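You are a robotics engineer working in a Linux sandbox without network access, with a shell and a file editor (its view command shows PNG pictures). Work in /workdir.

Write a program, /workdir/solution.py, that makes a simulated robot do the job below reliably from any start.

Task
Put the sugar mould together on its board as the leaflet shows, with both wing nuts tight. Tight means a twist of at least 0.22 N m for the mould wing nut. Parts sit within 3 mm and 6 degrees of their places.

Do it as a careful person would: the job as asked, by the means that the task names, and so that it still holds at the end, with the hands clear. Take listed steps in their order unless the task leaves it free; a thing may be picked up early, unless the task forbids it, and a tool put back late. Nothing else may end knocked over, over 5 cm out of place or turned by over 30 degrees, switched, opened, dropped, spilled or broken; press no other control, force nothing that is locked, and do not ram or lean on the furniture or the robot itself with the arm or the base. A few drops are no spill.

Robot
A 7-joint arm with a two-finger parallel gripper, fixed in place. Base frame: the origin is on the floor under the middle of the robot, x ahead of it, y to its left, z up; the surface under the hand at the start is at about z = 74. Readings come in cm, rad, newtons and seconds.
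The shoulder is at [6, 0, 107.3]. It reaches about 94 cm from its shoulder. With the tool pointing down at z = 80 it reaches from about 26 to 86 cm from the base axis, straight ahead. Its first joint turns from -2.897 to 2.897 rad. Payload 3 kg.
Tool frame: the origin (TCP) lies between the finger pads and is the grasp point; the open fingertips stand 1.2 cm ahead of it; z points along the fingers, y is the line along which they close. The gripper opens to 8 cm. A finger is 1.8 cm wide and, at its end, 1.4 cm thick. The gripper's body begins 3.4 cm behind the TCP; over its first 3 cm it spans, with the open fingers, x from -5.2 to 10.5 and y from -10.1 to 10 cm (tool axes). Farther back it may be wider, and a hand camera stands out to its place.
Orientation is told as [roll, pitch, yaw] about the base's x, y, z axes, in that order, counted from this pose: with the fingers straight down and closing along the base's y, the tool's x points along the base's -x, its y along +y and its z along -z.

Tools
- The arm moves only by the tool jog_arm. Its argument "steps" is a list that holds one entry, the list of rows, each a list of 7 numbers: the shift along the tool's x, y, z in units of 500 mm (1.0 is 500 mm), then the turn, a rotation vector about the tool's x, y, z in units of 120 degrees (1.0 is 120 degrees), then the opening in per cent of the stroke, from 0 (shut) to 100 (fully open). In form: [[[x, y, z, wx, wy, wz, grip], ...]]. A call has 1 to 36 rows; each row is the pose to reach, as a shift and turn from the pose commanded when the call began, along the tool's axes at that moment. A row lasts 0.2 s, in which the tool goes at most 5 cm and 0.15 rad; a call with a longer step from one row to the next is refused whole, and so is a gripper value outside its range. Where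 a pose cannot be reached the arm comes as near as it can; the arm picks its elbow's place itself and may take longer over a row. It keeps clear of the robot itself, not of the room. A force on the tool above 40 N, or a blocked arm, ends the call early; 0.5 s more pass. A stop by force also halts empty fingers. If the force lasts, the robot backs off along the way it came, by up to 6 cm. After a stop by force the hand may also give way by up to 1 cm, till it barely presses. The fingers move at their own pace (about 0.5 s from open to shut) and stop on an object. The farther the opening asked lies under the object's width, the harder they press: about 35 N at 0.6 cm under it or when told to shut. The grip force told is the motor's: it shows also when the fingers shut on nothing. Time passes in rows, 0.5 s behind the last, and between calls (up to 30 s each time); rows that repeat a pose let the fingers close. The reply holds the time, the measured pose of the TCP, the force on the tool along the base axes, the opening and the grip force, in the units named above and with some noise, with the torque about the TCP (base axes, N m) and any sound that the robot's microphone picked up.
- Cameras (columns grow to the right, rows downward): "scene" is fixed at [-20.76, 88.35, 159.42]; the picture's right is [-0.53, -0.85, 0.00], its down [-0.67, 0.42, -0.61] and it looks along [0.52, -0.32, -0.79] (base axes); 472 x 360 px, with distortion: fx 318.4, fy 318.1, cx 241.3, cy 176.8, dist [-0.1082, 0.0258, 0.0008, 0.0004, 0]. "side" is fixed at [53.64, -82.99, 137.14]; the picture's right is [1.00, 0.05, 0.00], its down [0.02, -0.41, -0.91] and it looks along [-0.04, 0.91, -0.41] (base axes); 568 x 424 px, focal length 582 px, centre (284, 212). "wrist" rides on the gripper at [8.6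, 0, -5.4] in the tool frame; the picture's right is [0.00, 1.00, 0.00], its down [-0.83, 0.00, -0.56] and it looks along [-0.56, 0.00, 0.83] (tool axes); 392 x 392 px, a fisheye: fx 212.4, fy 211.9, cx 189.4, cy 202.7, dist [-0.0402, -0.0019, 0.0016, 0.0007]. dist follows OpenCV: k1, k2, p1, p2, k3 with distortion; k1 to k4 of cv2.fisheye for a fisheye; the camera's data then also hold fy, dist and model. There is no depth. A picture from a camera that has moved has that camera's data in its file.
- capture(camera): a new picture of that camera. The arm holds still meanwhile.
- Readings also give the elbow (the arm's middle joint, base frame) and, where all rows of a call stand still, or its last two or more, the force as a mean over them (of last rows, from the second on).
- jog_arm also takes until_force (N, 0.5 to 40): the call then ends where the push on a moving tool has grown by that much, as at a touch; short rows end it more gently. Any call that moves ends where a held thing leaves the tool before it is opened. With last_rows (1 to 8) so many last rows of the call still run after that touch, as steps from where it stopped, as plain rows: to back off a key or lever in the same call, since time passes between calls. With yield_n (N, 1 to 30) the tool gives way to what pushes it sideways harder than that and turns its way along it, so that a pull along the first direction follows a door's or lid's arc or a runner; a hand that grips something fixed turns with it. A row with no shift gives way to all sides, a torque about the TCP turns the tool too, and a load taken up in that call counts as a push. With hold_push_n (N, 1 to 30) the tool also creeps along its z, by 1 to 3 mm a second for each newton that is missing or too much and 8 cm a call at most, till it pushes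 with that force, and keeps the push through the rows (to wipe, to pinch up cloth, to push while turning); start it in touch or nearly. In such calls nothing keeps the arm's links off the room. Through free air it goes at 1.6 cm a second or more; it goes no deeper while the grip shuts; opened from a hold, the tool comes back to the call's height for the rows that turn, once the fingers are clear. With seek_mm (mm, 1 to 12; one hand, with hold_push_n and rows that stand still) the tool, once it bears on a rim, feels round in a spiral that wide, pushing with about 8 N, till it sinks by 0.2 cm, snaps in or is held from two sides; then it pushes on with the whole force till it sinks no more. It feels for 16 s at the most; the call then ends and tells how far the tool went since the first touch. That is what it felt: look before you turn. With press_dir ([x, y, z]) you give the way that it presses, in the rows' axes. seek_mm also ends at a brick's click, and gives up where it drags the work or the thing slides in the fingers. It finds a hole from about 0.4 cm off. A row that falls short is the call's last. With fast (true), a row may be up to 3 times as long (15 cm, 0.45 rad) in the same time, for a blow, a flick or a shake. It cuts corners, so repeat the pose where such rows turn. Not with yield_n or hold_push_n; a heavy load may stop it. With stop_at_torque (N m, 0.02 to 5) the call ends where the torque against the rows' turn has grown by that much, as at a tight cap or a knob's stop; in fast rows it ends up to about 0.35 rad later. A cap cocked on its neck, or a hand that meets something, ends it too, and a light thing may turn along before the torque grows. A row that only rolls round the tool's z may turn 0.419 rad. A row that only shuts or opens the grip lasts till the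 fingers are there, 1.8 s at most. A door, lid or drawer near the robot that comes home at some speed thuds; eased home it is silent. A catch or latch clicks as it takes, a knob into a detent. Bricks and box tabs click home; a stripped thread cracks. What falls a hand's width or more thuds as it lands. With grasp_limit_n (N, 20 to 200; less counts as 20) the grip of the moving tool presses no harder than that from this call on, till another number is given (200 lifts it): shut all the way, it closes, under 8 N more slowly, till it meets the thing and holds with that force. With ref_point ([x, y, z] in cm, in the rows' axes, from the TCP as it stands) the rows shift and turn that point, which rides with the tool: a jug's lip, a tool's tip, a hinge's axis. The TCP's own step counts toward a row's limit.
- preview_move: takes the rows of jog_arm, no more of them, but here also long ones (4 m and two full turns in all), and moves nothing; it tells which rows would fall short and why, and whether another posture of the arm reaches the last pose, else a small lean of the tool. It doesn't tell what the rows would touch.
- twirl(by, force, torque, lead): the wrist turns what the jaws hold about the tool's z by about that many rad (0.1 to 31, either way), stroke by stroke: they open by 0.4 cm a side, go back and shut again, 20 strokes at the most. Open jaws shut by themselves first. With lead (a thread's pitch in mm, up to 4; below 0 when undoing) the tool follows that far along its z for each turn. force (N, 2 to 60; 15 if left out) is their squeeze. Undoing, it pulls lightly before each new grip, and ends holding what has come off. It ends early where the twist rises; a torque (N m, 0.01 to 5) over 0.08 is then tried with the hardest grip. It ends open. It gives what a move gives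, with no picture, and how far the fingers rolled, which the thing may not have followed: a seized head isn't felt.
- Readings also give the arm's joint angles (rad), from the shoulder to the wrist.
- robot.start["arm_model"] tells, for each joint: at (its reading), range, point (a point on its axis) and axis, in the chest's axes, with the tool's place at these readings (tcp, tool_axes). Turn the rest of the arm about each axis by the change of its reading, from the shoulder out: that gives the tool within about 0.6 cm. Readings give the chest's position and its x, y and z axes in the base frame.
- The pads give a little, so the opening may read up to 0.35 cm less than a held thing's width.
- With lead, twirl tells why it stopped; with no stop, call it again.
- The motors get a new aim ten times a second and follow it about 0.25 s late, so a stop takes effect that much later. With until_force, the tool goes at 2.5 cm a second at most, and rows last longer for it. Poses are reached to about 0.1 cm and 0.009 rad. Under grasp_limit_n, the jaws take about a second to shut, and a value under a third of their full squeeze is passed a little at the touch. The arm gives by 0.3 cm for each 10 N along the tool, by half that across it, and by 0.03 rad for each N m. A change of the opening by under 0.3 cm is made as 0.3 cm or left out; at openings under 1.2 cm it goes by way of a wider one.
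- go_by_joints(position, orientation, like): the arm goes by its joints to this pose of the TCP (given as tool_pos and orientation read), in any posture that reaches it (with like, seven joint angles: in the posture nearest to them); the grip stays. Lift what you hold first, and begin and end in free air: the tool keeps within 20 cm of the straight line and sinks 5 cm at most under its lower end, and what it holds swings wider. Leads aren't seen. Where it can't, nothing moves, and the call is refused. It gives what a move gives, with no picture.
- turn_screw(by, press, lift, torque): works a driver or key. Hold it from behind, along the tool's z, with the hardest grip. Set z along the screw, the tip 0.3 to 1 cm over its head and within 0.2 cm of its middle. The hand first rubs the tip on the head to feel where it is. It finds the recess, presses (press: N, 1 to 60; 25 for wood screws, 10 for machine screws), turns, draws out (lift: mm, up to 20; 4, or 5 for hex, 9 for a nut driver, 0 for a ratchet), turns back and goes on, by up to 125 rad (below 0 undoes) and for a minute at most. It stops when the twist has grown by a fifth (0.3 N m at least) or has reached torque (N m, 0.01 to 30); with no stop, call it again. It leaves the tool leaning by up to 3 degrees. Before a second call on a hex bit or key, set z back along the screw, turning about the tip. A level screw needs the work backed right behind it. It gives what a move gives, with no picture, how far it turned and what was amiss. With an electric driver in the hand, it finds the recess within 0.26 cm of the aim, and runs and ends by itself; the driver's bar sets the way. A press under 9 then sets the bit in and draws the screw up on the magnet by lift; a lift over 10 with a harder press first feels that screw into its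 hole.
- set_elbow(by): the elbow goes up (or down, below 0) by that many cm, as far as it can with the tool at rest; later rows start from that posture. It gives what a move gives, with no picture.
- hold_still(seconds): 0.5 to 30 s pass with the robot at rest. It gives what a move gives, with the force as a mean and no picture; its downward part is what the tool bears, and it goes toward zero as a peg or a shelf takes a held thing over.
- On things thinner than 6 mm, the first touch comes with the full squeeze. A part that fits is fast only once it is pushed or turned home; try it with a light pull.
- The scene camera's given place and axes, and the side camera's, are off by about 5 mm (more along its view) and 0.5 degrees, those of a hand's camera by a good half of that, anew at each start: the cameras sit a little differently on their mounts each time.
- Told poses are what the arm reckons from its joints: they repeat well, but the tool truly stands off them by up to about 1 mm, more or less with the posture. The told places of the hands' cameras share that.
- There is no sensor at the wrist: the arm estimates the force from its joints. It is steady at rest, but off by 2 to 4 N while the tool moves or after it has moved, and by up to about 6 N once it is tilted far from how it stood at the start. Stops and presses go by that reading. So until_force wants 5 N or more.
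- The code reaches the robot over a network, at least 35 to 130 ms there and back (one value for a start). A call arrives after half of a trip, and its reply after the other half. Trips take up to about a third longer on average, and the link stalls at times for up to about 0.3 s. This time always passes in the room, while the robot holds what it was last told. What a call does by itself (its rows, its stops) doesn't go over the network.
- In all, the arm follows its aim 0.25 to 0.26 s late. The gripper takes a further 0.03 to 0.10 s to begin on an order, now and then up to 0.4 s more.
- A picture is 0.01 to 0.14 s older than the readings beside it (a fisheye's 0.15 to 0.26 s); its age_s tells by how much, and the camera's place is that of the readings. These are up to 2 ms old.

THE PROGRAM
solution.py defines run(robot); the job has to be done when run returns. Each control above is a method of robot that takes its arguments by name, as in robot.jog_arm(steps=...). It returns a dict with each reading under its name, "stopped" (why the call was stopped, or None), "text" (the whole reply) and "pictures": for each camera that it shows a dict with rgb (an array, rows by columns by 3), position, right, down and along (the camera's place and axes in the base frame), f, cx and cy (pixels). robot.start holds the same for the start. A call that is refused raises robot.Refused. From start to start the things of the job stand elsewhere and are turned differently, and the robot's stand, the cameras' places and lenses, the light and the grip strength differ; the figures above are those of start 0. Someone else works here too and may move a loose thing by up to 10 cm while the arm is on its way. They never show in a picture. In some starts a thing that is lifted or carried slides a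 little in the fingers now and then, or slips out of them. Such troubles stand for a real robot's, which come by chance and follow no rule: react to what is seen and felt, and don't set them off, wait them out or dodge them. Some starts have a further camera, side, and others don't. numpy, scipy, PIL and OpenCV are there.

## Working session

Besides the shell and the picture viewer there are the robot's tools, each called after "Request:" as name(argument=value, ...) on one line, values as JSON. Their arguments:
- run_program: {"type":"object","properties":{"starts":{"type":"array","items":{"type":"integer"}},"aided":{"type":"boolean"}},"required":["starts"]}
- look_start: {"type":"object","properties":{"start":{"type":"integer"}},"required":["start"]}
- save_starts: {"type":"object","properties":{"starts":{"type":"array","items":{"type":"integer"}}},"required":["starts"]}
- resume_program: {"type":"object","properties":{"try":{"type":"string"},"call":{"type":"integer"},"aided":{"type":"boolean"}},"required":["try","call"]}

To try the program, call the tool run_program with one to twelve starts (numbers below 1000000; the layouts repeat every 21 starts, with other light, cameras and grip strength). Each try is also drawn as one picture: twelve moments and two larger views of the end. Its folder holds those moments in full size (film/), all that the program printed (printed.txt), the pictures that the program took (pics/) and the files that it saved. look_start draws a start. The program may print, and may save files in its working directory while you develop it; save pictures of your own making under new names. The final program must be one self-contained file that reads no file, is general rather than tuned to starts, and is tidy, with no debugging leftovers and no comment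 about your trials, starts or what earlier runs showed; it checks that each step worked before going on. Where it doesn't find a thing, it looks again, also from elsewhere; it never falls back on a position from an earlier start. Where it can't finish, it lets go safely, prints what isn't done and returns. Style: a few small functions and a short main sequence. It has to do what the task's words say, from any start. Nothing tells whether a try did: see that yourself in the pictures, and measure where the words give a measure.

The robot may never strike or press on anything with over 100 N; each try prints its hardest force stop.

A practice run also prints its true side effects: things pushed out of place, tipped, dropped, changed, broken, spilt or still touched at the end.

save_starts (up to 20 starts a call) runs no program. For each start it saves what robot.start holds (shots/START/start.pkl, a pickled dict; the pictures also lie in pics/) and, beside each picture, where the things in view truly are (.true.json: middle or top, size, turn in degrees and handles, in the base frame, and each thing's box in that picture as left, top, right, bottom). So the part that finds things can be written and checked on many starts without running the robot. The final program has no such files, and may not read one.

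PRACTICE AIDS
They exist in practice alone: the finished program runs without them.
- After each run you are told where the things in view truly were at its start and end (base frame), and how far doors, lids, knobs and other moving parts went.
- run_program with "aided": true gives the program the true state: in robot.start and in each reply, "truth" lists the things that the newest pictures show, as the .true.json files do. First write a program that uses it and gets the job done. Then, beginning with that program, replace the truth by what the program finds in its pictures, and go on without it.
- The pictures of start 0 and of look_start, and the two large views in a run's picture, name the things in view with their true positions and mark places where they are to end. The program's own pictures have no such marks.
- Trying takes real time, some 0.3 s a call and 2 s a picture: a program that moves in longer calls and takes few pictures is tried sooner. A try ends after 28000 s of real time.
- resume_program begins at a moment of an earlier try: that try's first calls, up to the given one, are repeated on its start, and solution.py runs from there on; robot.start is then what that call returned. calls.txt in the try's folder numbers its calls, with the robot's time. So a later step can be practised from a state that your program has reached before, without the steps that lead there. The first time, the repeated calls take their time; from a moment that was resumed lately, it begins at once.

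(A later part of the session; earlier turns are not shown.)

```bash
cd /workdir && ls && wc -l src/*.py && cat mk.sh && cat src/p0_head.py src/p1_shapes.py
```

```text
cal.pkl
d2.py
dv.py
ed.py
find_test.py
found.pkl
mk.sh
pics
plan_test.py
runs
shots
show.py
sm.py
solution.py
src
start0
t1.py
t2.py
up.py
v
   38 src/arm0.py
   27 src/board0.py
   62 src/dev.py
   53 src/geo.py
   86 src/p0_head.py
  186 src/p1_shapes.py
  154 src/p2_fit.py
   90 src/p3_find.py
  113 src/p4_arm.py
  160 src/p5_plan.py
   64 src/p6_bench.py
   99 src/p7_job.py
  150 src/p8_act.py
  112 src/p9_main.py
   17 src/x1.py
   20 src/x2.py
    8 src/x3.py
   34 src/x4.py
   14 src/x5.py
   35 src/x6.py
   33 src/x7.py
   36 src/x8.py
   11 src/xr.py
 1602 total
#!/bin/sh
cat src/p[0-9]*.py "$@" > solution.py
"""Assembles the sugar mould: rails, pegs, end blocks, slats, combs, clamp bars, wing nuts.

Lengths are in cm and angles in rad. A pose is a 4 x 4 matrix in the base frame.
"""
import copy
import functools
import itertools
from dataclasses import dataclass, field

import cv2
import numpy as np
from numpy.linalg import inv, norm
from scipy import ndimage
from scipy.spatial import ConvexHull, cKDTree
from scipy.spatial.transform import Rotation

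PI = np.pi
TABLE = 74.0
SHOULDER = np.array([6.0, 0.0, 107.3])
FINGERS_DOWN = np.diag([-1.0, 1.0, -1.0, 1.0])


# ---------------------------------------------------------------- poses

def pose(place=(0, 0, 0), axes=np.eye(3)):
    T = np.eye(4)
    T[:3, :3], T[:3, 3] = axes, place
    return T


def shift(x=0.0, y=0.0, z=0.0):
    return pose((x, y, z))


def turn(axis, angle):
    return pose(axes=Rotation.from_euler(axis, angle).as_matrix())


def nudge(six):
    """The pose given by a shift and a rotation vector."""
    return pose(six[:3], cv2.Rodrigues(np.array(six[3:], float))[0])


def gap(A, B):
    """The shift and rotation vector that lead from pose A to pose B, in A's axes."""
    D = inv(A) @ B
    return np.r_[D[:3, 3], Rotation.from_matrix(D[:3, :3]).as_rotvec()]


def apply(T, points):
    return np.asarray(points) @ T[:3, :3].T + T[:3, 3]


def flat(x, y, yaw=0.0, z=TABLE):
    return shift(x, y, z) @ turn("z", yaw)


def raised(T, by):
    return shift(z=by) @ T


def spun(T, angle, spot=(0, 0, 0)):
    """The pose T, turned about the upright through a spot given in its own frame."""
    return shift(*apply(T, spot)) @ turn("z", angle) @ shift(*-apply(T, spot)) @ T


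def wrap(angle):
    return (angle + PI) % (2 * PI) - PI


def unit(v):
    return v / (norm(v, axis=-1, keepdims=True) + 1e-12)


def bearing(point):
    return np.arctan2(point[..., 1] - SHOULDER[1], point[..., 0] - SHOULDER[0])


def line(poses, step):
    """Poses that lead in even steps from the first pose through the others."""
    path = []
    for A, B in zip(poses, poses[1:]):
        way = gap(A, B)
        n = int(max(norm(way[:3]) / step, norm(way[3:]) / 0.12)) + 1
        path += [A @ nudge(way * (i + 1) / n) for i in range(n)]
    return path


# ---------------------------------------------------------------- shapes

def box(xs, ys, zs):
    return np.array(list(itertools.product(xs, ys, zs)), float)


def lathe(*rings, x=0.0, y=0.0):
    """A round piece about the z axis; each ring is (radius, height)."""
    a = np.arange(24) * PI / 12
    return np.vstack([np.c_[x + r * np.cos(a), y + r * np.sin(a), np.full(24, z)] for r, z in rings])


def lands(half, notches):
    """What is left of the span -half..half between the notches (middle, width)."""
    cuts = sorted([-half, half] + [m + s * w / 2 for m, w in notches for s in (-1, 1)])
    return list(zip(cuts[::2], cuts[1::2]))


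def both(half):
    return -half, half


class Shape:
    """A union of convex pieces, with points sampled along its edges and the rims of its holes."""

    def __init__(self, pieces, holes=(), step=0.25):
        hulls = [ConvexHull(p) for p in pieces]
        self.faces = [np.unique(h.equations.round(6) + 0.0, axis=0) for h in hulls]
        self.corners = np.vstack(pieces)
        self.low, self.high = self.corners.min(0), self.corners.max(0)
        self.middle = (self.low + self.high) / 2
        rows = np.vstack([self.edges(h, step) for h in hulls] + [self.rim(*h) for h in holes])
        p, a, b = rows[:, :3], rows[:, 6:9], rows[:, 9:]
        buried = self.holds(p + 0.02 * a - 0.01 * b) | self.holds(p + 0.02 * b - 0.01 * a) | self.holds(p + 0.02 * (a + b))
        self.points, self.tangents, self.face_a, self.face_b = np.hsplit(rows[~buried], 4)

    def joined(self, other, T):
        """This shape together with another that lies at T."""
        both_, R = copy.copy(self), T[:3, :3].T
        both_.faces = self.faces + [f @ inv(T) for f in other.faces]
        both_.points = np.vstack([self.points, apply(T, other.points)])
        for name in ("tangents", "face_a", "face_b"):
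            setattr(both_, name, np.vstack([getattr(self, name), getattr(other, name) @ R]))
        return both_

    def cloud(self):
        """Points on the edges and faces, for keeping clear of the shape."""
        grid = box(*[np.linspace(a, b, int((b - a) / 1.2) + 2) for a, b in zip(self.low, self.high)])
        return np.vstack([self.points[::2], self.corners, grid[self.distance(grid) < 0.01]])

    def resting(self, T):
        """The pose, turned like T, in which the shape rests on a level top with its middle over the origin."""
        T = pose(axes=T[:3, :3])
        return shift(*-apply(T, self.middle)[:2], -apply(T, self.corners)[:, 2].min()) @ T

    @staticmethod
    def edges(hull, step):
        rows = []
        for i, neighbours in enumerate(hull.neighbors):
            for k, j in enumerate(neighbours):
                a, b = hull.equations[i, :3], hull.equations[j, :3]
                if j > i and a @ b < 0.9999:
                    p, q = hull.points[np.delete(hull.simplices[i], k)]
                    n = max(1, round(norm(q - p) / step))
                    rows += [np.r_[p + (q - p) * (m + 0.5) / n, unit(q - p), a, b] for m in range(n)]
        return np.array(rows)

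    @staticmethod
    def rim(x, y, z, radius):
        out = np.array([(np.cos(a), np.sin(a), 0) for a in np.arange(16) * PI / 8])
        up = np.tile([0.0, 0.0, 1.0], (16, 1))
        return np.c_[[x, y, z + 0.015] + radius * out, np.cross(up, out), up, -out]

    def holds(self, points):
        return np.any([(points @ f[:, :3].T + f[:, 3]).max(1) < 0 for f in self.faces], axis=0)

    def hides(self, eye, points):
        """Which of the points lie behind this shape, as seen from the eye."""
        hidden = np.zeros(len(points), bool)
        for f in self.faces:
            start, slope = f[:, :3] @ eye + f[:, 3], (points - eye) @ f[:, :3].T + 1e-12
            cross = -start / slope
            hidden |= np.where(slope < 0, cross, 0).max(1, initial=0) < np.where(slope > 0, cross, 1).min(1, initial=1)
        return hidden

    def distance(self, points):
        """The distance of each point from the shape (about; below zero inside)."""
        return np.min([(points @ f[:, :3].T + f[:, 3]).max(1) for f in self.faces], axis=0)


def hand_pieces(opening):
    """The gripper's convex pieces in the tool frame: two fingers, body, boxes, flange."""
    pieces = []
    for s in (-1, 1):
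        def slab(y0, y1, z):
            return box(both(1.0), (s * (opening / 2 + y0), s * (opening / 2 + y1)), [z])
        pieces += [np.vstack([slab(0, 1.45, 1.15), slab(0, 1.45, -0.85)]),
                   np.vstack([slab(0.8, 1.5, -0.85), slab(1.7, 2.6, -2.5)]),
                   np.vstack([slab(0.9, 2.6, -2.5), slab(0.9, 2.6, -3.6)])]
    body = np.vstack([box(both(x), both(10.3), [z]) for x, z in ((1.9, -3.4), (2.6, -5.5), (3.2, -11.5))])
    return pieces + [body, box((-5.3, -2.6), both(2.5), (-8.6, -4.6)), box((7.9, 11.1), both(1.5), (-8.6, -5.1)),
                     lathe((4.6, -11.0), (4.6, -24.0))]


@functools.lru_cache(None)
def hand(opening):
    """The fingers and the rest of the gripper, as two shapes."""
    pieces = hand_pieces(opening)
    return Shape(pieces[:6], step=50), Shape(pieces[6:], step=50)


# Each part has its origin under its middle, with x along its length. A peg's origin is under its head.
DECK, GROOVE, STUD_TOP = 2.4, 2.0, 7.6        # heights over the table: board's top, grooves' floor, studs' tips
RAIL_Y, STUD_X, PEG_X, COMB_Y = 7.9, 13.4, 6.3, 2.4
SLAT_XS = (-8.4, -4.2, 0.0, 4.2, 8.4)

BOARD = Shape([box(both(17.0), both(10.5), (0, GROOVE))]
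              + [box(both(17.0), ys, (GROOVE, DECK)) for ys in lands(10.5, [(y, 2.38) for y in both(RAIL_Y)])]
              + [box((s * 15.7, s * 17.0), (y - 1.19, y + 1.19), (GROOVE, DECK)) for s in (-1, 1) for y in both(RAIL_Y)],
              [(x, y, GROOVE, 0.47) for x in both(PEG_X) for y in both(RAIL_Y)], step=0.4)
STUDS = Shape([lathe((0.4, DECK), (0.4, STUD_TOP), x=x) for x in both(STUD_X)])
RAIL = Shape([box(both(15.6), (-1.1, 0.5), (0, 3.2))]
             + [box(xs, (0.5, 1.1), (0, 3.2))
                for xs in lands(15.6, [(x, 0.95) for x in SLAT_XS] + [(x, 2.55) for x in both(STUD_X)])],
             [(x, 0, 3.2, 0.5) for x in both(PEG_X)])
BLOCK = Shape([box(both(7.325), (-1.2, 0.52), (0, 2.8))]
              + [box(xs, (0.52, 1.2), (0, 2.8)) for xs in lands(7.325, [(x, 1.0) for x in both(COMB_Y)])],
              [(0, 0, 2.8, 0.53)])
SLAT = Shape([box(both(7.325), both(0.395), (0, 1.35))]
             + [box(xs, both(0.395), (1.35, 2.8)) for xs in lands(7.325, [(x, 1.0) for x in both(COMB_Y)])])
COMB = Shape([box(both(12.8), both(0.395), (1.45, 2.8))]
             + [box(xs, both(0.395), (0, 1.45)) for xs in lands(12.8, [(x, 1.0) for x in SLAT_XS])])
BAR = Shape([box(both(9.9), both(1.3), (0.8, 2.0))] + [box((s * 9.15, s * 9.9), both(1.3), (0, 0.8)) for s in (-1, 1)],
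            [(0, 0, 2.0, 0.54)])
PEG = Shape([lathe((0.9, 0), (0.9, 1.6)), lathe((0.46, 0), (0.46, -4.05), (0.26, -4.4))], step=0.15)
WING = ((0.75, 0.3), (1.93, 0.95), (2.1, 1.65), (1.93, 2.22), (1.3, 2.22), (0.75, 1.15))
FACET = 0.245                                 # gripped this much askew, the wing tips lie flat on the pads
NUT = Shape([lathe((0.8, 0), (0.8, 1.2))]
            + [np.array([(s * x, y, z) for x, z in WING for y in both(0.15)]) for s in (-1, 1)], step=0.15)
LEAFLET = Shape([box(both(21.0), (0, 29.7), (-0.3, 0))], step=0.5)       # leans back; origin at its lower edge
LEAFLET_FOOT = Shape([box(both(21.0), both(1.0), (0, 0.5))])
PEG_STAND = Shape([box(both(4.0), both(4.0), (0, 2.4))])
ROBOT_FOOT = lathe(*[(11.0, z) for z in np.arange(TABLE, 120, 3.0)], x=SHOULDER[0])


@dataclass(eq=False)
class Kind:
    """A kind of part. slack holds six freedoms in the base's axes, slide in the part's own."""
    name: str
    shape: Shape
    colour: str
    seats: list                 # its places in the board's frame
    turns: int                  # in how many ways, turned about the upright, it fits a place
    stops: tuple                # heights over its seat where it is lined up, and the last one, where it is let go
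    rest: np.ndarray = field(default_factory=shift)         # how it rests on the table
    slack: tuple = (0.5, 0.5, 0.1, 0.005, 0.005, 0.05)      # how far a coarse sighting may be off
    slide: tuple = (0.5, 0.1, 0.2, 0.02, 0.08, 0.015)       # how far it may be off in the fingers

    @property
    def round(self):
        return self.turns > 2


RAILS = Kind("side rail", RAIL, "brown", [flat(0, RAIL_Y, PI, GROOVE), flat(0, -RAIL_Y, 0, GROOVE)], 1, (1.4, 0))
PEGS = Kind("locking peg", PEG, "yellow", [shift(x, y, 5.2) for y in (RAIL_Y, -RAIL_Y) for x in both(PEG_X)], 24, (5.2, 3.0),
            shift(z=0.9) @ turn("x", 1.462), (0.5, 0.5, 0.04, 0.01, 0.01, 0.2), (0.1, 0.15, 0.15, 0.05, 0.02, 0))
BLOCKS = Kind("end block", BLOCK, "rust", [flat(s * STUD_X, 0, s * PI / 2, DECK) for s in (-1, 1)], 1, (6.0, 3.5, 0))
SLATS = Kind("cross slat", SLAT, "beech", [flat(x, 0, PI / 2, DECK) for x in SLAT_XS], 2, (3.6, 0), shift(z=0.2))
COMBS = Kind("long comb", COMB, "rust", [shift(0, y, DECK) for y in both(COMB_Y)], 2, (3.6, 0), shift(z=0.2))
BARS = Kind("clamp bar", BAR, "red", [flat(x, 0, PI / 2, 4.4) for x in both(STUD_X)], 2, (3.3, 0))
NUTS = Kind("wing nut", NUT, "yellow", [shift(x, 0, 6.4) for x in both(STUD_X)], 24, (2.0, 0.8),
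            shift(z=0.8) @ turn("x", PI / 2), (0.5, 0.5, 0.04, 0.07, 0.07, 0.2), (0.15, 0.2, 0.15, 0.12, 0.06, 0.06))
KINDS = (RAILS, PEGS, BLOCKS, SLATS, COMBS, BARS, NUTS)


@dataclass(eq=False)
class Part:
    kind: Kind
    pose: np.ndarray

    @property
    def cloud(self):
        return apply(self.pose, self.kind.shape.cloud)
```

```bash
cd /workdir && cat src/p2_fit.py src/p3_find.py
```

```text
# ---------------------------------------------------------------- pictures and fitting

# log(red / green), log(green / blue) and log(brightness), each counted from the table's
TINTS = {"table": (0, 0, 0), "brown": (0.41, -0.04, -0.15), "rust": (0.72, 0.09, 0.15), "red": (1.03, -0.11, 0.35),
         "beech": (0.44, 0.2, 0.65), "yellow": (0.42, 0.56, 0.5), "pale": (0.28, -0.03, 0.65)}
WRIST_CAMERA = shift(8.62, 0, -5.41) @ turn("xz", (-0.597, PI / 2))       # as it is told, in the tool frame


class View:
    """One picture with its camera. The wrist camera's needs the jaws' opening; mount corrects its told pose."""

    def __init__(self, picture, opening=None, mount=np.eye(4)):
        self.rgb = picture["rgb"].astype(np.float32)
        self.told = pose(picture["position"], np.c_[picture["right"], picture["down"], picture["along"]])
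        self.focal = np.array([picture["f"], picture.get("fy", picture["f"])])
        self.centre = np.array([picture["cx"], picture["cy"]])
        self.dist = np.r_[picture.get("dist", []), np.zeros(5)]
        self.fisheye = picture.get("model") == "fisheye"
        self.tool, self.mount = self.told @ inv(WRIST_CAMERA), mount
        self.hand = None if opening is None else Shape(hand_pieces(opening)[:7], step=50)

    @property
    def camera(self):
        return self.told @ self.mount

    def pixels(self, seen):
        """Pixel positions of points given in the camera's axes."""
        k, r = self.dist, np.hypot(seen[..., 0], seen[..., 1]) + 1e-9
        if self.fisheye:
            a = np.arctan2(r, seen[..., 2])
            bent = a * (1 + np.polyval([k[3], k[2], k[1], k[0], 0], a * a))
        else:
            a = np.minimum(r / np.maximum(seen[..., 2], 1e-3), 1.5)
            bent = a * (1 + np.polyval([k[4], k[1], k[0], 0], a * a))
        return self.centre + self.focal * seen[..., :2] * (bent / r)[..., None]

    def project(self, points):
        return self.pixels(apply(inv(self.camera), points))

    @staticmethod
    def sample(px, image, how=cv2.INTER_LINEAR):
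        return cv2.remap(image, px.astype(np.float32), None, how)

    def colours(self):
        """For each of the known colours, a picture of how likely each pixel is to have it."""
        red, green, blue = np.log(cv2.GaussianBlur(self.rgb, (0, 0), 0.7) + 6).transpose(2, 0, 1)
        tint = np.dstack([red - green, green - blue, (red + green + blue) / 3])
        lit = tint[(tint[..., 2] > 3) & (tint[..., 1] > 0)]
        tint -= np.median(lit[lit[:, 0] < np.percentile(lit[:, 0], 5) + 0.08], axis=0)
        odds = {name: 1 / (1 + (((tint - t) / (0.07, 0.06, 0.5)) ** 2).sum(2)) ** 4 for name, t in TINTS.items()}
        total = sum(odds.values())
        return {name: (o / total).astype(np.float32) for name, o in odds.items()}

    def shows(self, points):
        """Which points (base frame) lie inside the picture and not behind the gripper."""
        px = self.project(points)
        inside = ((px > 4) & (px < np.array(self.rgb.shape[1::-1]) - 5)).all(1)
        if self.fisheye:
            inside &= norm(px - self.centre, axis=1) < 0.93 * self.focal[0]
        if self.hand:
            to_tool = inv(self.tool)
            inside &= ~self.hand.hides(apply(to_tool, self.camera[:3, 3]), apply(to_tool, points))
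        return inside


def outline(view, shape, T, others=(), outer=False):
    """Indices of the shape's edge points that the view shows, if the shape lies at T. outer: its silhouette only."""
    eye = apply(inv(T), view.camera[:3, 3])
    sight = unit(eye - shape.points)
    a, b = (sight * shape.face_a).sum(1), (sight * shape.face_b).sum(1)
    crease = ((shape.face_a * shape.face_b).sum(1) < 0.6) & (a > 0)
    index = np.flatnonzero((a * b < 0) | (crease & (not outer)))
    lifted = shape.points[index] + 0.02 * (shape.face_a[index] + shape.face_b[index])
    index, lifted = (x[view.shows(apply(T, lifted))] for x in (index, lifted))
    clear = ~shape.hides(eye, lifted - 50 * outer * sight[index])
    for other, U in others:
        clear &= ~other.hides(apply(inv(U), view.camera[:3, 3]), apply(inv(U) @ T, lifted))
    return index[clear]


def find_edges(view, shape, T, index, reach, ground=()):
    """Looks across each edge, within reach (cm), for the sharpest change of colour or for where the ground begins.

    Gives the edge points, the picture's normals there, the pixels found and the contrast.
    """
    points = shape.points[index]
    px = view.project(apply(T, points))
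    along = unit(view.project(apply(T, points + 0.02 * shape.tangents[index])) - px)
    across = along[:, ::-1] * [1, -1]
    outward = view.project(apply(T, points + 0.02 * (shape.face_a + shape.face_b)[index])) - px
    across[(across * outward).sum(1) < 0] *= -1
    span = np.clip(reach * view.focal[0] / norm(apply(T, points) - view.camera[:3, 3], axis=1), 1.6, 20)
    steps = np.arange(-np.ceil(span.max()) - 2, np.ceil(span.max()) + 2.1, 0.5)
    ray = px[:, None] + steps[:, None] * across[:, None]
    image = sum(view.colours[colour] for colour in ground) if ground else view.rgb
    profile = sum(view.sample(ray + s * along[:, None], image, cv2.INTER_CUBIC) for s in (-0.8, 0, 0.8)) / 3
    slope = ndimage.gaussian_filter1d(profile, 1.2, axis=1, order=1) * 2
    if ground:
        slope = slope * (slope > 0.1)
    else:
        slope = np.sqrt((slope ** 2).sum(2) + 3 * ((slope - slope.mean(2, keepdims=True)) ** 2).sum(2))
        slope /= profile.mean((1, 2))[:, None] + 15
    peak = (slope >= np.roll(slope, 1, 1)) & (slope > np.roll(slope, -1, 1)) & (abs(steps) <= span[:, None])
    merit = np.sqrt(slope) * peak * np.exp(-0.7 * (steps / span[:, None]) ** 2)
    best, rows = merit.argmax(1).clip(1, len(steps) - 2), np.arange(len(px))
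    left, top, right = (slope[rows, best + d] for d in (-1, 0, 1))
    offset = steps[best] + 0.25 * ((left - right) / (left - 2 * top + right - 1e-9)).clip(-1, 1)
    contrast = top * (merit.max(1) > 0)
    pairs = cKDTree(px).query_pairs(6, output_type="ndarray")
    i, j = np.r_[pairs, pairs[:, ::-1]].T
    apart = abs(((px[j] - px[i]) * across[i]).sum(1))
    contrast[i[(apart > 0.5) & (apart < 2.2) & (abs((along[i] * along[j]).sum(1)) > 0.97)]] *= 0.2
    return points, across, px + offset[:, None] * across, contrast


def fit(shape, T, views, spread, reaches=(0.3, 0.15, 0.06), others=(), ground=(), level=False, mount_spread=(0,) * 6):
    """Moves the shape from pose T till its edges lie on those in the views. Gives the pose and the share that do.

    spread is how far each of the six freedoms may be off, in the shape's axes or, with level, in the base's. With
    ground, the longer reaches look for the silhouette against these colours. With mount_spread the views' camera
    mount is fitted too.
    """
    spread, state, mounts = np.r_[spread, mount_spread], np.zeros(12), [view.mount for view in views]
    free, pivot = np.flatnonzero(spread), shift(*apply(T, shape.middle)) if level else T
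    rest = inv(pivot) @ T

    def misses(state):
        placed, moved = pivot @ nudge(state[:6]) @ rest, nudge(state[6:])
        return np.concatenate([((view.pixels(apply(inv(view.told @ mount @ moved) @ placed, p)) - px) * n).sum(1)
                               for view, mount, (p, n, px, _) in found])

    for reach in reaches:
        placed, found, against = pivot @ nudge(state[:6]) @ rest, [], ground if reach > 0.35 else ()
        for view, mount in zip(views, mounts):
            index = outline(view, shape, placed, others, bool(against))
            if len(index) > 5:
                found.append((view, mount, find_edges(view, shape, placed, index, reach, against)))
        if not found:
            return T, 0.0
        contrast = np.concatenate([edges[3] for _, _, edges in found])
        trust = np.clip(contrast / 0.25, 0, 1) ** 2
        for _ in range(4):
            miss = misses(state)
            J = np.array([misses(state + 1e-4 * np.eye(12)[k]) - miss for k in free]).T / 1e-4
            scale = max(0.3, 4 * reach, 1.2 * np.median(abs(miss[trust >= min(0.1, trust.max())])))
            weight = trust / (1 + (miss / (1.5 * scale)) ** 2) ** 2 / (3 * scale) ** 2
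            H = J.T @ (J * weight[:, None]) + np.diag(spread[free] ** -2.0)
            state[free] -= np.linalg.solve(H, J.T @ (weight * miss) + state[free] / spread[free] ** 2)
        for view, mount in zip(views, mounts):
            view.mount = mount @ nudge(state[6:])
    return pivot @ nudge(state[:6]) @ rest, np.mean((abs(misses(state)) < 0.7) & (contrast > 0.05))


# ---------------------------------------------------------------- finding things

class Chart:
    """A map of a patch of the table, seen from above; xs and ys are its limits in the given frame."""

    def __init__(self, views, frame, xs, ys, cell=0.2):
        self.views, self.frame, self.cell = views, frame, cell
        self.x, self.y = np.meshgrid(np.arange(*xs, cell), np.arange(*ys, cell))
        self.layers = {}

    def cells(self, height):
        return apply(self.frame, np.dstack([self.x, self.y, np.full_like(self.x, height)]))

    def layer(self, height):
        """For each view: where the cells lie in its picture, and how well it sees them."""
        if height not in self.layers:
            cells, self.layers[height] = self.cells(height), []
            coarse = cells[::5, ::5]
            for view in self.views:
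                seen = view.shows(coarse.reshape(-1, 3)).reshape(coarse.shape[:2])
                steep = unit(view.camera[:3, 3] - coarse)[..., 2].clip(0)
                weight = cv2.resize(ndimage.minimum_filter(seen, 3) * steep ** 6, cells.shape[1::-1])
                self.layers[height].append((view, view.project(cells), weight))
        return self.layers[height]

    def paint(self, colours, height):
        """How well the views agree that each cell has one of these colours at this height."""
        agree, weights = 0, 1e-4
        for view, px, weight in self.layer(height):
            agree = agree + weight * np.log1p(6 * view.sample(px, sum(view.colours[c] for c in colours)))
            weights = weights + weight
        return (np.expm1(agree / weights) / 6).astype(np.float32)

    def match(self, painted, shape, rest, count, rim=1.3):
        """The places where the resting shape's outline best fits the paint, as (score, pose)."""
        reach = int((norm(shape.corners, axis=1).max() + rim) / self.cell) + 1
        spots = np.dstack(np.meshgrid(*[np.arange(-reach, reach + 1) * self.cell] * 2, 0.0))
        inside = shape.hides(apply(inv(rest), (0, 0, 1e4)), apply(inv(rest), spots.reshape(-1, 3)))
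        inside = inside.reshape(spots.shape[:2])
        away = ndimage.distance_transform_edt(~inside) * self.cell
        around = (away > 0.25) & (away < rim)
        stencil = (inside / inside.sum() - around / around.sum()).astype(np.float32)
        best, yaws = np.full_like(painted, -1), np.zeros_like(painted)
        for yaw in np.arange(0, 2 * PI, 2.5 / reach):
            turning = cv2.getRotationMatrix2D((reach, reach), -np.degrees(yaw), 1)
            score = cv2.filter2D(painted, -1, cv2.warpAffine(stencil, turning, stencil.shape))
            yaws[score > best], best = yaw, np.maximum(best, score)
        peaks = np.argwhere(best == ndimage.maximum_filter(best, int(3 / self.cell)))
        peaks = sorted(map(tuple, peaks), key=lambda p: -best[p])[:count]
        return [(best[p], self.frame @ flat(self.x[p], self.y[p], yaws[p], 0) @ rest) for p in peaks]


def near(views, T, radius=30):
    return [v for v in views if norm(v.camera[:2, 3] - T[:2, 3]) < radius] or views


def pin_down(kind, T, views):
    """Fits a part that was coarsely sighted at T, also turned end for end. Gives (pose, share)."""
    turned = spun(T, PI, kind.shape.middle)
    fits = [fit(kind.shape, U, near(views, T), kind.slack, (1.0, 0.5, 0.2, 0.08), ground=("table", "pale"), level=True)
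            for U in ([T] if kind.turns == 2 else [T, turned])]
    return max(fits, key=lambda f: f[1])


def find_leaflet(chart):
    """The leaflet, by its lower edge behind the board."""
    paper = chart.paint(["pale"], 0.2) * (chart.y > 12) * (abs(chart.x) < 45)
    T = chart.match(paper, LEAFLET_FOOT, shift(), 1, rim=2.5)[0][1]
    if T[:3, 1] @ chart.frame[:3, 1] < 0:
        T = T @ turn("z", PI)
    T = T @ shift(0, -1.0, 0.2) @ turn("x", PI / 3)
    return fit(LEAFLET, T, chart.views, (1, 0.5, 0.5, 0.05, 0.03, 0.03), (1.5, 0.8, 0.4, 0.15), ground=["table"])[0]


def find_parts(chart, free, wanted):
    """The loose parts on the free cells of the chart; wanted tells how many of each kind there are."""
    sightings, parts = [], []
    for kind in KINDS:
        height = 0.9 if kind.colour == "yellow" else kind.shape.high[2]
        painted = chart.paint([kind.colour], round(height, 1)) * free
        sightings += [(score, kind, T) for score, T in chart.match(painted, kind.shape, kind.rest, wanted[kind] + 4)]
    for score, kind, T in sorted(sightings, key=lambda s: -s[0]):
        taken = any(norm(p.cloud - apply(T, kind.shape.middle), axis=1).min() < 1.5 for p in parts)
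        if score > 0.3 and not taken and sum(p.kind is kind for p in parts) < wanted[kind]:
            T, share = pin_down(kind, T, chart.views)
            if share > 0.3:
                parts.append(Part(kind, T))
    return parts
```

```bash
cd /workdir && cat src/p4_arm.py src/p5_plan.py
```

```text
# ---------------------------------------------------------------- the arm

class Joints:
    """The arm's kinematics, for many postures at once."""

    def __init__(self, start):
        model, chest = start["arm_model"], pose(start["chest position"], np.transpose(start["chest axes"]))
        self.at, self.tool = np.array(model["at"]), chest @ pose(model["tcp"], np.transpose(model["tool_axes"]))
        self.low, self.high = np.transpose(model["range"])
        self.points, self.axes = apply(chest, model["point"]), unit(np.array(model["axis"]) @ chest[:3, :3].T)

    def forward(self, q):
        """The tool's pose, a point on each joint's axis, and the axes."""
        T, points, axes = np.tile(np.eye(4), (len(q), 1, 1)), [], []
        for angle, point, axis in zip((q - self.at).T, self.points, self.axes):
            points.append(T[:, :3, :3] @ point + T[:, :3, 3])
            axes.append(T[:, :3, :3] @ axis)
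            step = np.tile(np.eye(4), (len(q), 1, 1))
            step[:, :3, :3] = Rotation.from_rotvec(np.outer(angle, axis)).as_matrix()
            step[:, :3, 3] = point - step[:, :3, :3] @ point
            T = T @ step
        return T @ self.tool, np.stack(points, 1), np.stack(axes, 1)

    def inverse(self, tools, seeds=None):
        """Elbow-up postures for these tool poses, and how far each keeps from the arm's limits (below 0: none)."""
        tools = np.array(tools)
        if seeds is None:
            azimuth = bearing(tools[:, :3, 3])
            heading = np.arctan2(tools[:, 1, 1] - tools[:, 1, 0], tools[:, 0, 1] - tools[:, 0, 0]) - PI / 4
            middle = (self.low[6] + self.high[6]) / 2
            seeds = np.tile([0, 0.3, 0, 1.8, 0, 1.1, 0], (len(tools), 1))
            seeds[:, 0], seeds[:, 6] = azimuth, middle + wrap(azimuth - heading - middle)
        q, ease = np.array(seeds), np.array([1, 1, 0.1, 1, 1, 1, 1])
        for _ in range(30):
            T, points, axes = self.forward(q)
            twist = Rotation.from_matrix(tools[:, :3, :3] @ T[:, :3, :3].transpose(0, 2, 1)).as_rotvec()
            miss = np.c_[tools[:, :3, 3] - T[:, :3, 3], 20 * twist]
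            J = np.dstack([np.cross(axes, T[:, None, :3, 3] - points), 20 * axes]) * ease[:, None]
            step = (J @ np.linalg.solve(J.transpose(0, 2, 1) @ J + np.eye(6), miss[..., None]))[..., 0] * ease
            q = np.clip(q + step / np.maximum(1, abs(step).max(1, keepdims=True) / 0.4), self.low, self.high)
        margin = np.minimum(q - self.low, self.high - q)
        margin[:, 3] = np.minimum(margin[:, 3], q[:, 3] - 0.47)
        return q, np.where(norm(miss, axis=1) < 0.1, margin.min(1), -1.0)


class Arm:
    """Moves the robot and keeps what it last told."""

    def __init__(self, robot):
        self.robot, self.mount, self.bias, self.grip = robot, np.eye(4), np.zeros(3), 8.0
        self.held = None                    # the part in the fingers, in the tool's frame
        self.note(robot.start)
        self.joints = Joints(robot.start)

    def note(self, reply):
        self.reply, self.opening, self.q = reply, reply["gripper_width"], np.array(reply["joint angles"])
        self.tool = shift(*reply["tool_pos"] + self.bias) @ turn("xyz", reply["orientation"]) @ FINGERS_DOWN
        return not reply["stopped"] and "out of reach" not in reply["text"]

    def follow(self, path, **options):
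        """Goes through the poses, one to a row. False if the arm was stopped or fell short."""
        for first in range(0, len(path), 36):
            steps = [gap(self.tool, T) for T in path[first:first + 36]]
            rows = [[*s[:3] / 50, *s[3:] / np.radians(120), self.grip / 0.08] for s in steps]
            if not self.note(self.robot.jog_arm(steps=[np.array(rows).tolist()], **options)):
                return False
        return True

    def move(self, *poses, step=2.5, **options):
        """Goes in straight lines through the poses and comes to rest."""
        return self.follow(line([self.tool, *poses], step) + [poses[-1]], **options)

    def swing(self, postures, end):
        """Goes by the joints through the postures, in a few stages, to the end pose."""
        tools = np.array([*self.joints.forward(postures[:-1])[0], end])
        for stage in np.array_split(np.arange(1, len(tools)), int(abs(postures[-1] - postures[0]).max() / 1.8) + 1):
            T = tools[stage[-1]] @ FINGERS_DOWN
            try:
                went = self.note(self.robot.go_by_joints(
                    position=(T[:3, 3] - self.bias).tolist(), like=postures[stage[-1]].tolist(),
                    orientation=Rotation.from_matrix(T[:3, :3]).as_euler("xyz").tolist()))
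            except self.robot.Refused:
                went = self.move(*tools[stage], step=4.5)
            if not went:
                return False
        return True

    def roll(self, angle, step=0.4, **options):
        """Turns about the tool's z."""
        turns = np.linspace(0, angle, int(abs(angle) / step) + 2)[1:]
        return self.follow([self.tool @ turn("z", a) for a in turns], **options)

        self.grip = opening
        return self.follow([self.tool] * 4)

    def settle(self, goal, spot):
        """Brings a spot (tool frame) close to where the goal has it: the motors take their aim in coarse steps."""
        self.move(goal, step=1.0)
        for slack in np.linspace(0.02, 0.06, 9):
            miss = apply(goal, spot) - apply(self.tool, spot)
            yaw = Rotation.from_matrix(goal[:3, :3] @ self.tool[:3, :3].T).as_rotvec()[2]
            if norm(miss[:2]) < slack and abs(yaw) < 0.005:
                break
            self.move(shift(*miss) @ spun(self.tool, yaw * (abs(yaw) >= 0.005), spot))

    def look(self):
        """Takes a picture. Its camera's pose also tells the tool's more exactly than the readings do."""
        view = View(self.robot.capture(camera="wrist")["pictures"]["wrist"], self.opening, self.mount)
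        self.tool, self.bias = view.tool, self.bias + (view.tool - self.tool)[:3, 3]
        return view


# ---------------------------------------------------------------- planning

HOVER = 5.5


@dataclass(eq=False)
class Grip:
    """A way to take a part. The poses are the tool's, in the part's frame: as it waits, comes, and then holds."""
    cost: float
    width: float
    opening: float
    wait: np.ndarray
    come: np.ndarray
    hold: np.ndarray


def release(kind, width):
    """How far the fingers open to let go of a part in the mould."""
    return round(width + (1.8 if kind.round else 0.8), 1)


def stands(T):
    """Whether a wooden part at this pose stands on its end."""
    return abs(T[2, 0]) > 0.9


def grips_on_wood(part, quarters):
    """Across two faces, from the part's top or from a side so many quarter turns round from it.

    Pitch and lean are for parts that lie far out, close in or hemmed in.
    """
    kind, (length, half, top) = part.kind, part.kind.shape.high
    offsets = {RAILS: (0, 2.1, 4.2, 6.3, 8.4, 10.5), BLOCKS: (0, 3.9, 5.0), SLATS: (0, 1.0, 4.0, 4.9),
               COMBS: (2.1, 6.3, 10.3), BARS: (0, 2.5, 5.0)}[kind]
    deep = 0.6 if kind is BARS else top / 2
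    section = shift(z=top - deep) @ turn("x", quarters * PI / 2)
    half, deep = (deep, half) if quarters % 2 else (half, deep)
    for x, end, pitch, lean in itertools.product(sorted({s * x for x in offsets for s in (-1, 1)}), (0, PI),
                                                 np.arange(-2, 4) * 0.2, (0, -0.16, 0.16, -0.32, 0.32)):
        height = max(deep - 0.3 + 0.5 * abs(pitch), 1.15 * np.cos(pitch) + abs(np.sin(pitch)) + 0.15 - deep)
        over = section @ turn("z", end) @ shift(x, 0, height)
        hold = over @ turn("y", -pitch) @ FINGERS_DOWN
        come, wait = (over @ shift(z=abs(lean) + up) @ turn("x", lean) @ turn("y", -pitch) @ FINGERS_DOWN for up in (0, HOVER))
        near_end = apply(inv(hold) @ over, (-length - x, 0, deep - height))
        unseen = kind is not RAILS and near_end[0] - 8.6 > 0.25 * (near_end[2] + 5.4)
        cost = (0.15 if kind is RAILS else 0.3) * abs(x) + 2 * abs(pitch) + 10 * abs(lean) + 3 * unseen
        for play in (1.5, 0.8):
            yield Grip(cost + 0.4 / play, 2 * half, round(2 * half + play + 2 * abs(lean), 1), wait, come, hold)


def round_grip(part, cost, middle, width, opening, heading, slant, lean=0.0):
    """A grip at this point on a peg's or nut's axis, as deep as the table allows."""
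    axis, opening, by_tips = part.pose[:3, 2], round(opening, 1), part.kind is NUTS and width > 4
    across = unit(np.cross(axis, (0, 0, 1)))
    if by_tips:
        across = part.pose[:3, 0] * (1 if part.pose[:3, 0] @ across > 0 else -1)
    frame = pose(apply(part.pose, (0, 0, middle)), np.c_[-axis, across, np.cross(across, axis)])
    tool = frame @ turn("z", heading) @ turn("x", lean) @ turn("y", -slant) @ FINGERS_DOWN
    tool, steep = tool @ shift(np.clip(tool[2, 0], -0.45, 0.45)), max(-tool[2, 2], 0.01)
    back = max(0.2, (TABLE + 0.3 * steep - apply(tool, hand(opening)[0].corners)[:, 2].min()) / steep)
    tool, up = tool @ shift(z=-back), unit((0, 0, 1) - tool[2, 1] * tool[:3, 1])
    cost += 100 * (steep < 0.6 or back > (0.95 if by_tips else 1.05))
    return Grip(cost, width, opening, *inv(part.pose) @ [shift(*HOVER * up) @ tool, tool, tool])


def grips_to_upend(part):
    """A peg by its head, a nut by its wing tips; the fingers slant toward the end that has to go down."""
    middle, width, skews = (0.8, 1.8, [0]) if part.kind is PEGS else (1.65, 4.1, both(FACET))
    for slant, end, skew, play in itertools.product((0, 0.15, 0.3, 0.45, 0.58, 0.7, 1.1, 1.5), (0, PI), skews, (1.5, 0.8)):
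        cost = 2 * max(0, 0.7 - slant) + 0.4 / play
        yield round_grip(part, cost, middle, width, width + play, end + skew, slant * np.cos(end))


def grips_to_fetch(part):
    """Any grip that serves to carry a lying peg or nut: (cost, point on its axis, width, span to clear, heading)."""
    holds = ([(0, 0.8, 1.8, 1.8, 0), (0.7, -1.4, 0.9, 0.9, 0), (1.0, -2.9, 0.9, 0.9, 0), (1.5, -1.4, 6.0, 6.0, PI / 2)]
             if part.kind is PEGS else [(0, 1.65, 4.1, 4.1, skew) for skew in both(FACET)] + [(1.0, 0.7, 1.45, 2.8, PI / 2)])
    for (cost, middle, width, span, heading), end, slant, lean, play in itertools.product(
            holds, (0, PI), np.arange(-2, 5) * 0.18, (0, -0.15, 0.15), (1.4, 0.7)):
        if not lean or span < 3:
            extra = 2 * abs(slant) + 10 * abs(lean) + 0.4 / play
            yield round_grip(part, cost + extra, middle, width, span + play, heading + end, slant, lean)


def top_side(part):
    """How many quarter turns about its length a wooden part's uppermost side lies from its top."""
    return 0 if stands(part.pose) else max(range(4), key=lambda n: (part.pose @ turn("x", n * PI / 2))[2, 2])


def grips_to_fit(part):
    """The grips with which the part can go straight into the mould."""
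    if part.kind.round:
        return grips_to_upend(part)
    return [] if top_side(part) else grips_on_wood(part, 0)


def grips_to_move(part):
    return grips_to_fetch(part) if part.kind.round else grips_on_wood(part, top_side(part))


def room(tool, opening, obstacles, wrist, floor=TABLE):
    """How far the fingers, and how far the hand and wrist, keep from things and from the floor."""
    obstacles = obstacles[norm(obstacles - tool[:3, 3], axis=1) < 40]
    close = apply(inv(tool), obstacles[norm(obstacles - tool[:3, 3], axis=1) < 22])
    fingers, body = (min(shape.distance(points).min(initial=9), apply(tool, shape.corners)[:, 2].min() - floor)
                     for shape, points in zip(hand(opening), (close[norm(close, axis=1) < 9], close)))
    return fingers, min(body, min(norm(obstacles - wrist, axis=1).min(initial=20), wrist[2] - TABLE) - 7)


def effort(joints, tools, openings, obstacles, rise=5):
    """The cost of working at each of these tool poses, and of rising from there; infinite where it can't be done."""
    q, margin = joints.inverse(tools)
    margin = np.minimum(margin, joints.inverse(shift(z=rise) @ tools, q)[1])
    wrists, costs = joints.forward(q)[1][:, 5], np.full(len(q), np.inf)
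    for i in np.flatnonzero(margin > 0.03):
        fingers, body = room(tools[i], openings[i], obstacles, wrists[i])
        space = min(5 * fingers, body)
        if space > 0.3:
            costs[i] = 0.15 / margin[i] + 0.7 / min(space, 2)
    return costs


def choose(joints, part, grips, goals, obstacles, limit):
    """The best way, at a cost under the limit, to take the part and bring it to one of the goals: (cost, grip, goal)."""
    grips, best = sorted(grips, key=lambda g: g.cost), (limit, None, None)
    while grips and grips[0].cost + 1 < best[0]:
        batch, grips = grips[:24], grips[24:]
        taking = effort(joints, np.array([part.pose @ g.come for g in batch]), [g.opening for g in batch], obstacles)
        ways = [(g.cost + t, g, goal) for g, t in zip(batch, taking) if g.cost + t + 0.5 < best[0] for goal in goals]
        if ways:
            setting = effort(joints, np.array([goal @ g.hold for _, g, goal in ways]),
                             [release(part.kind, g.width) for _, g, _ in ways], obstacles)
            best = min([best] + [(c + s, g, goal) for (c, g, goal), s in zip(ways, setting)], key=lambda w: w[0])
    return best


def plan(joints, bench, kind, seat):
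    """The next move toward filling the seat: (part, grip, goal, whether the goal is the seat).

    A part that can't go straight there is first laid down anew or, if it has fallen over, stood on its end.
    """
    goals = [bench.board @ raised(seat, kind.stops[-1]) @ turn("z", 2 * PI * i / kind.turns) for i in range(kind.turns)]
    parts = [(part, bench.obstacles(part)) for part in bench.loose if part.kind is kind]
    if not parts:
        raise Mishap("no %s was found" % kind.name)
    for limit in (6, 16):
        ways = [(*choose(joints, part, grips_to_fit(part), goals, obstacles, limit), part) for part, obstacles in parts]
        _, grip, goal, part = min(ways, key=lambda w: w[0])
        if grip:
            return part, grip, goal, True
        for part, obstacles in parts:
            for places in bench.places(part):
                places = [T for T in places
                          if choose(joints, Part(kind, T), grips_to_fit(Part(kind, T)), goals, obstacles, 5)[1]]
                _, grip, goal = choose(joints, part, grips_to_move(part), places, obstacles, limit)
                if grip:
                    return part, grip, goal, False
    raise Mishap("no way was found to take the %s" % kind.name)
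```

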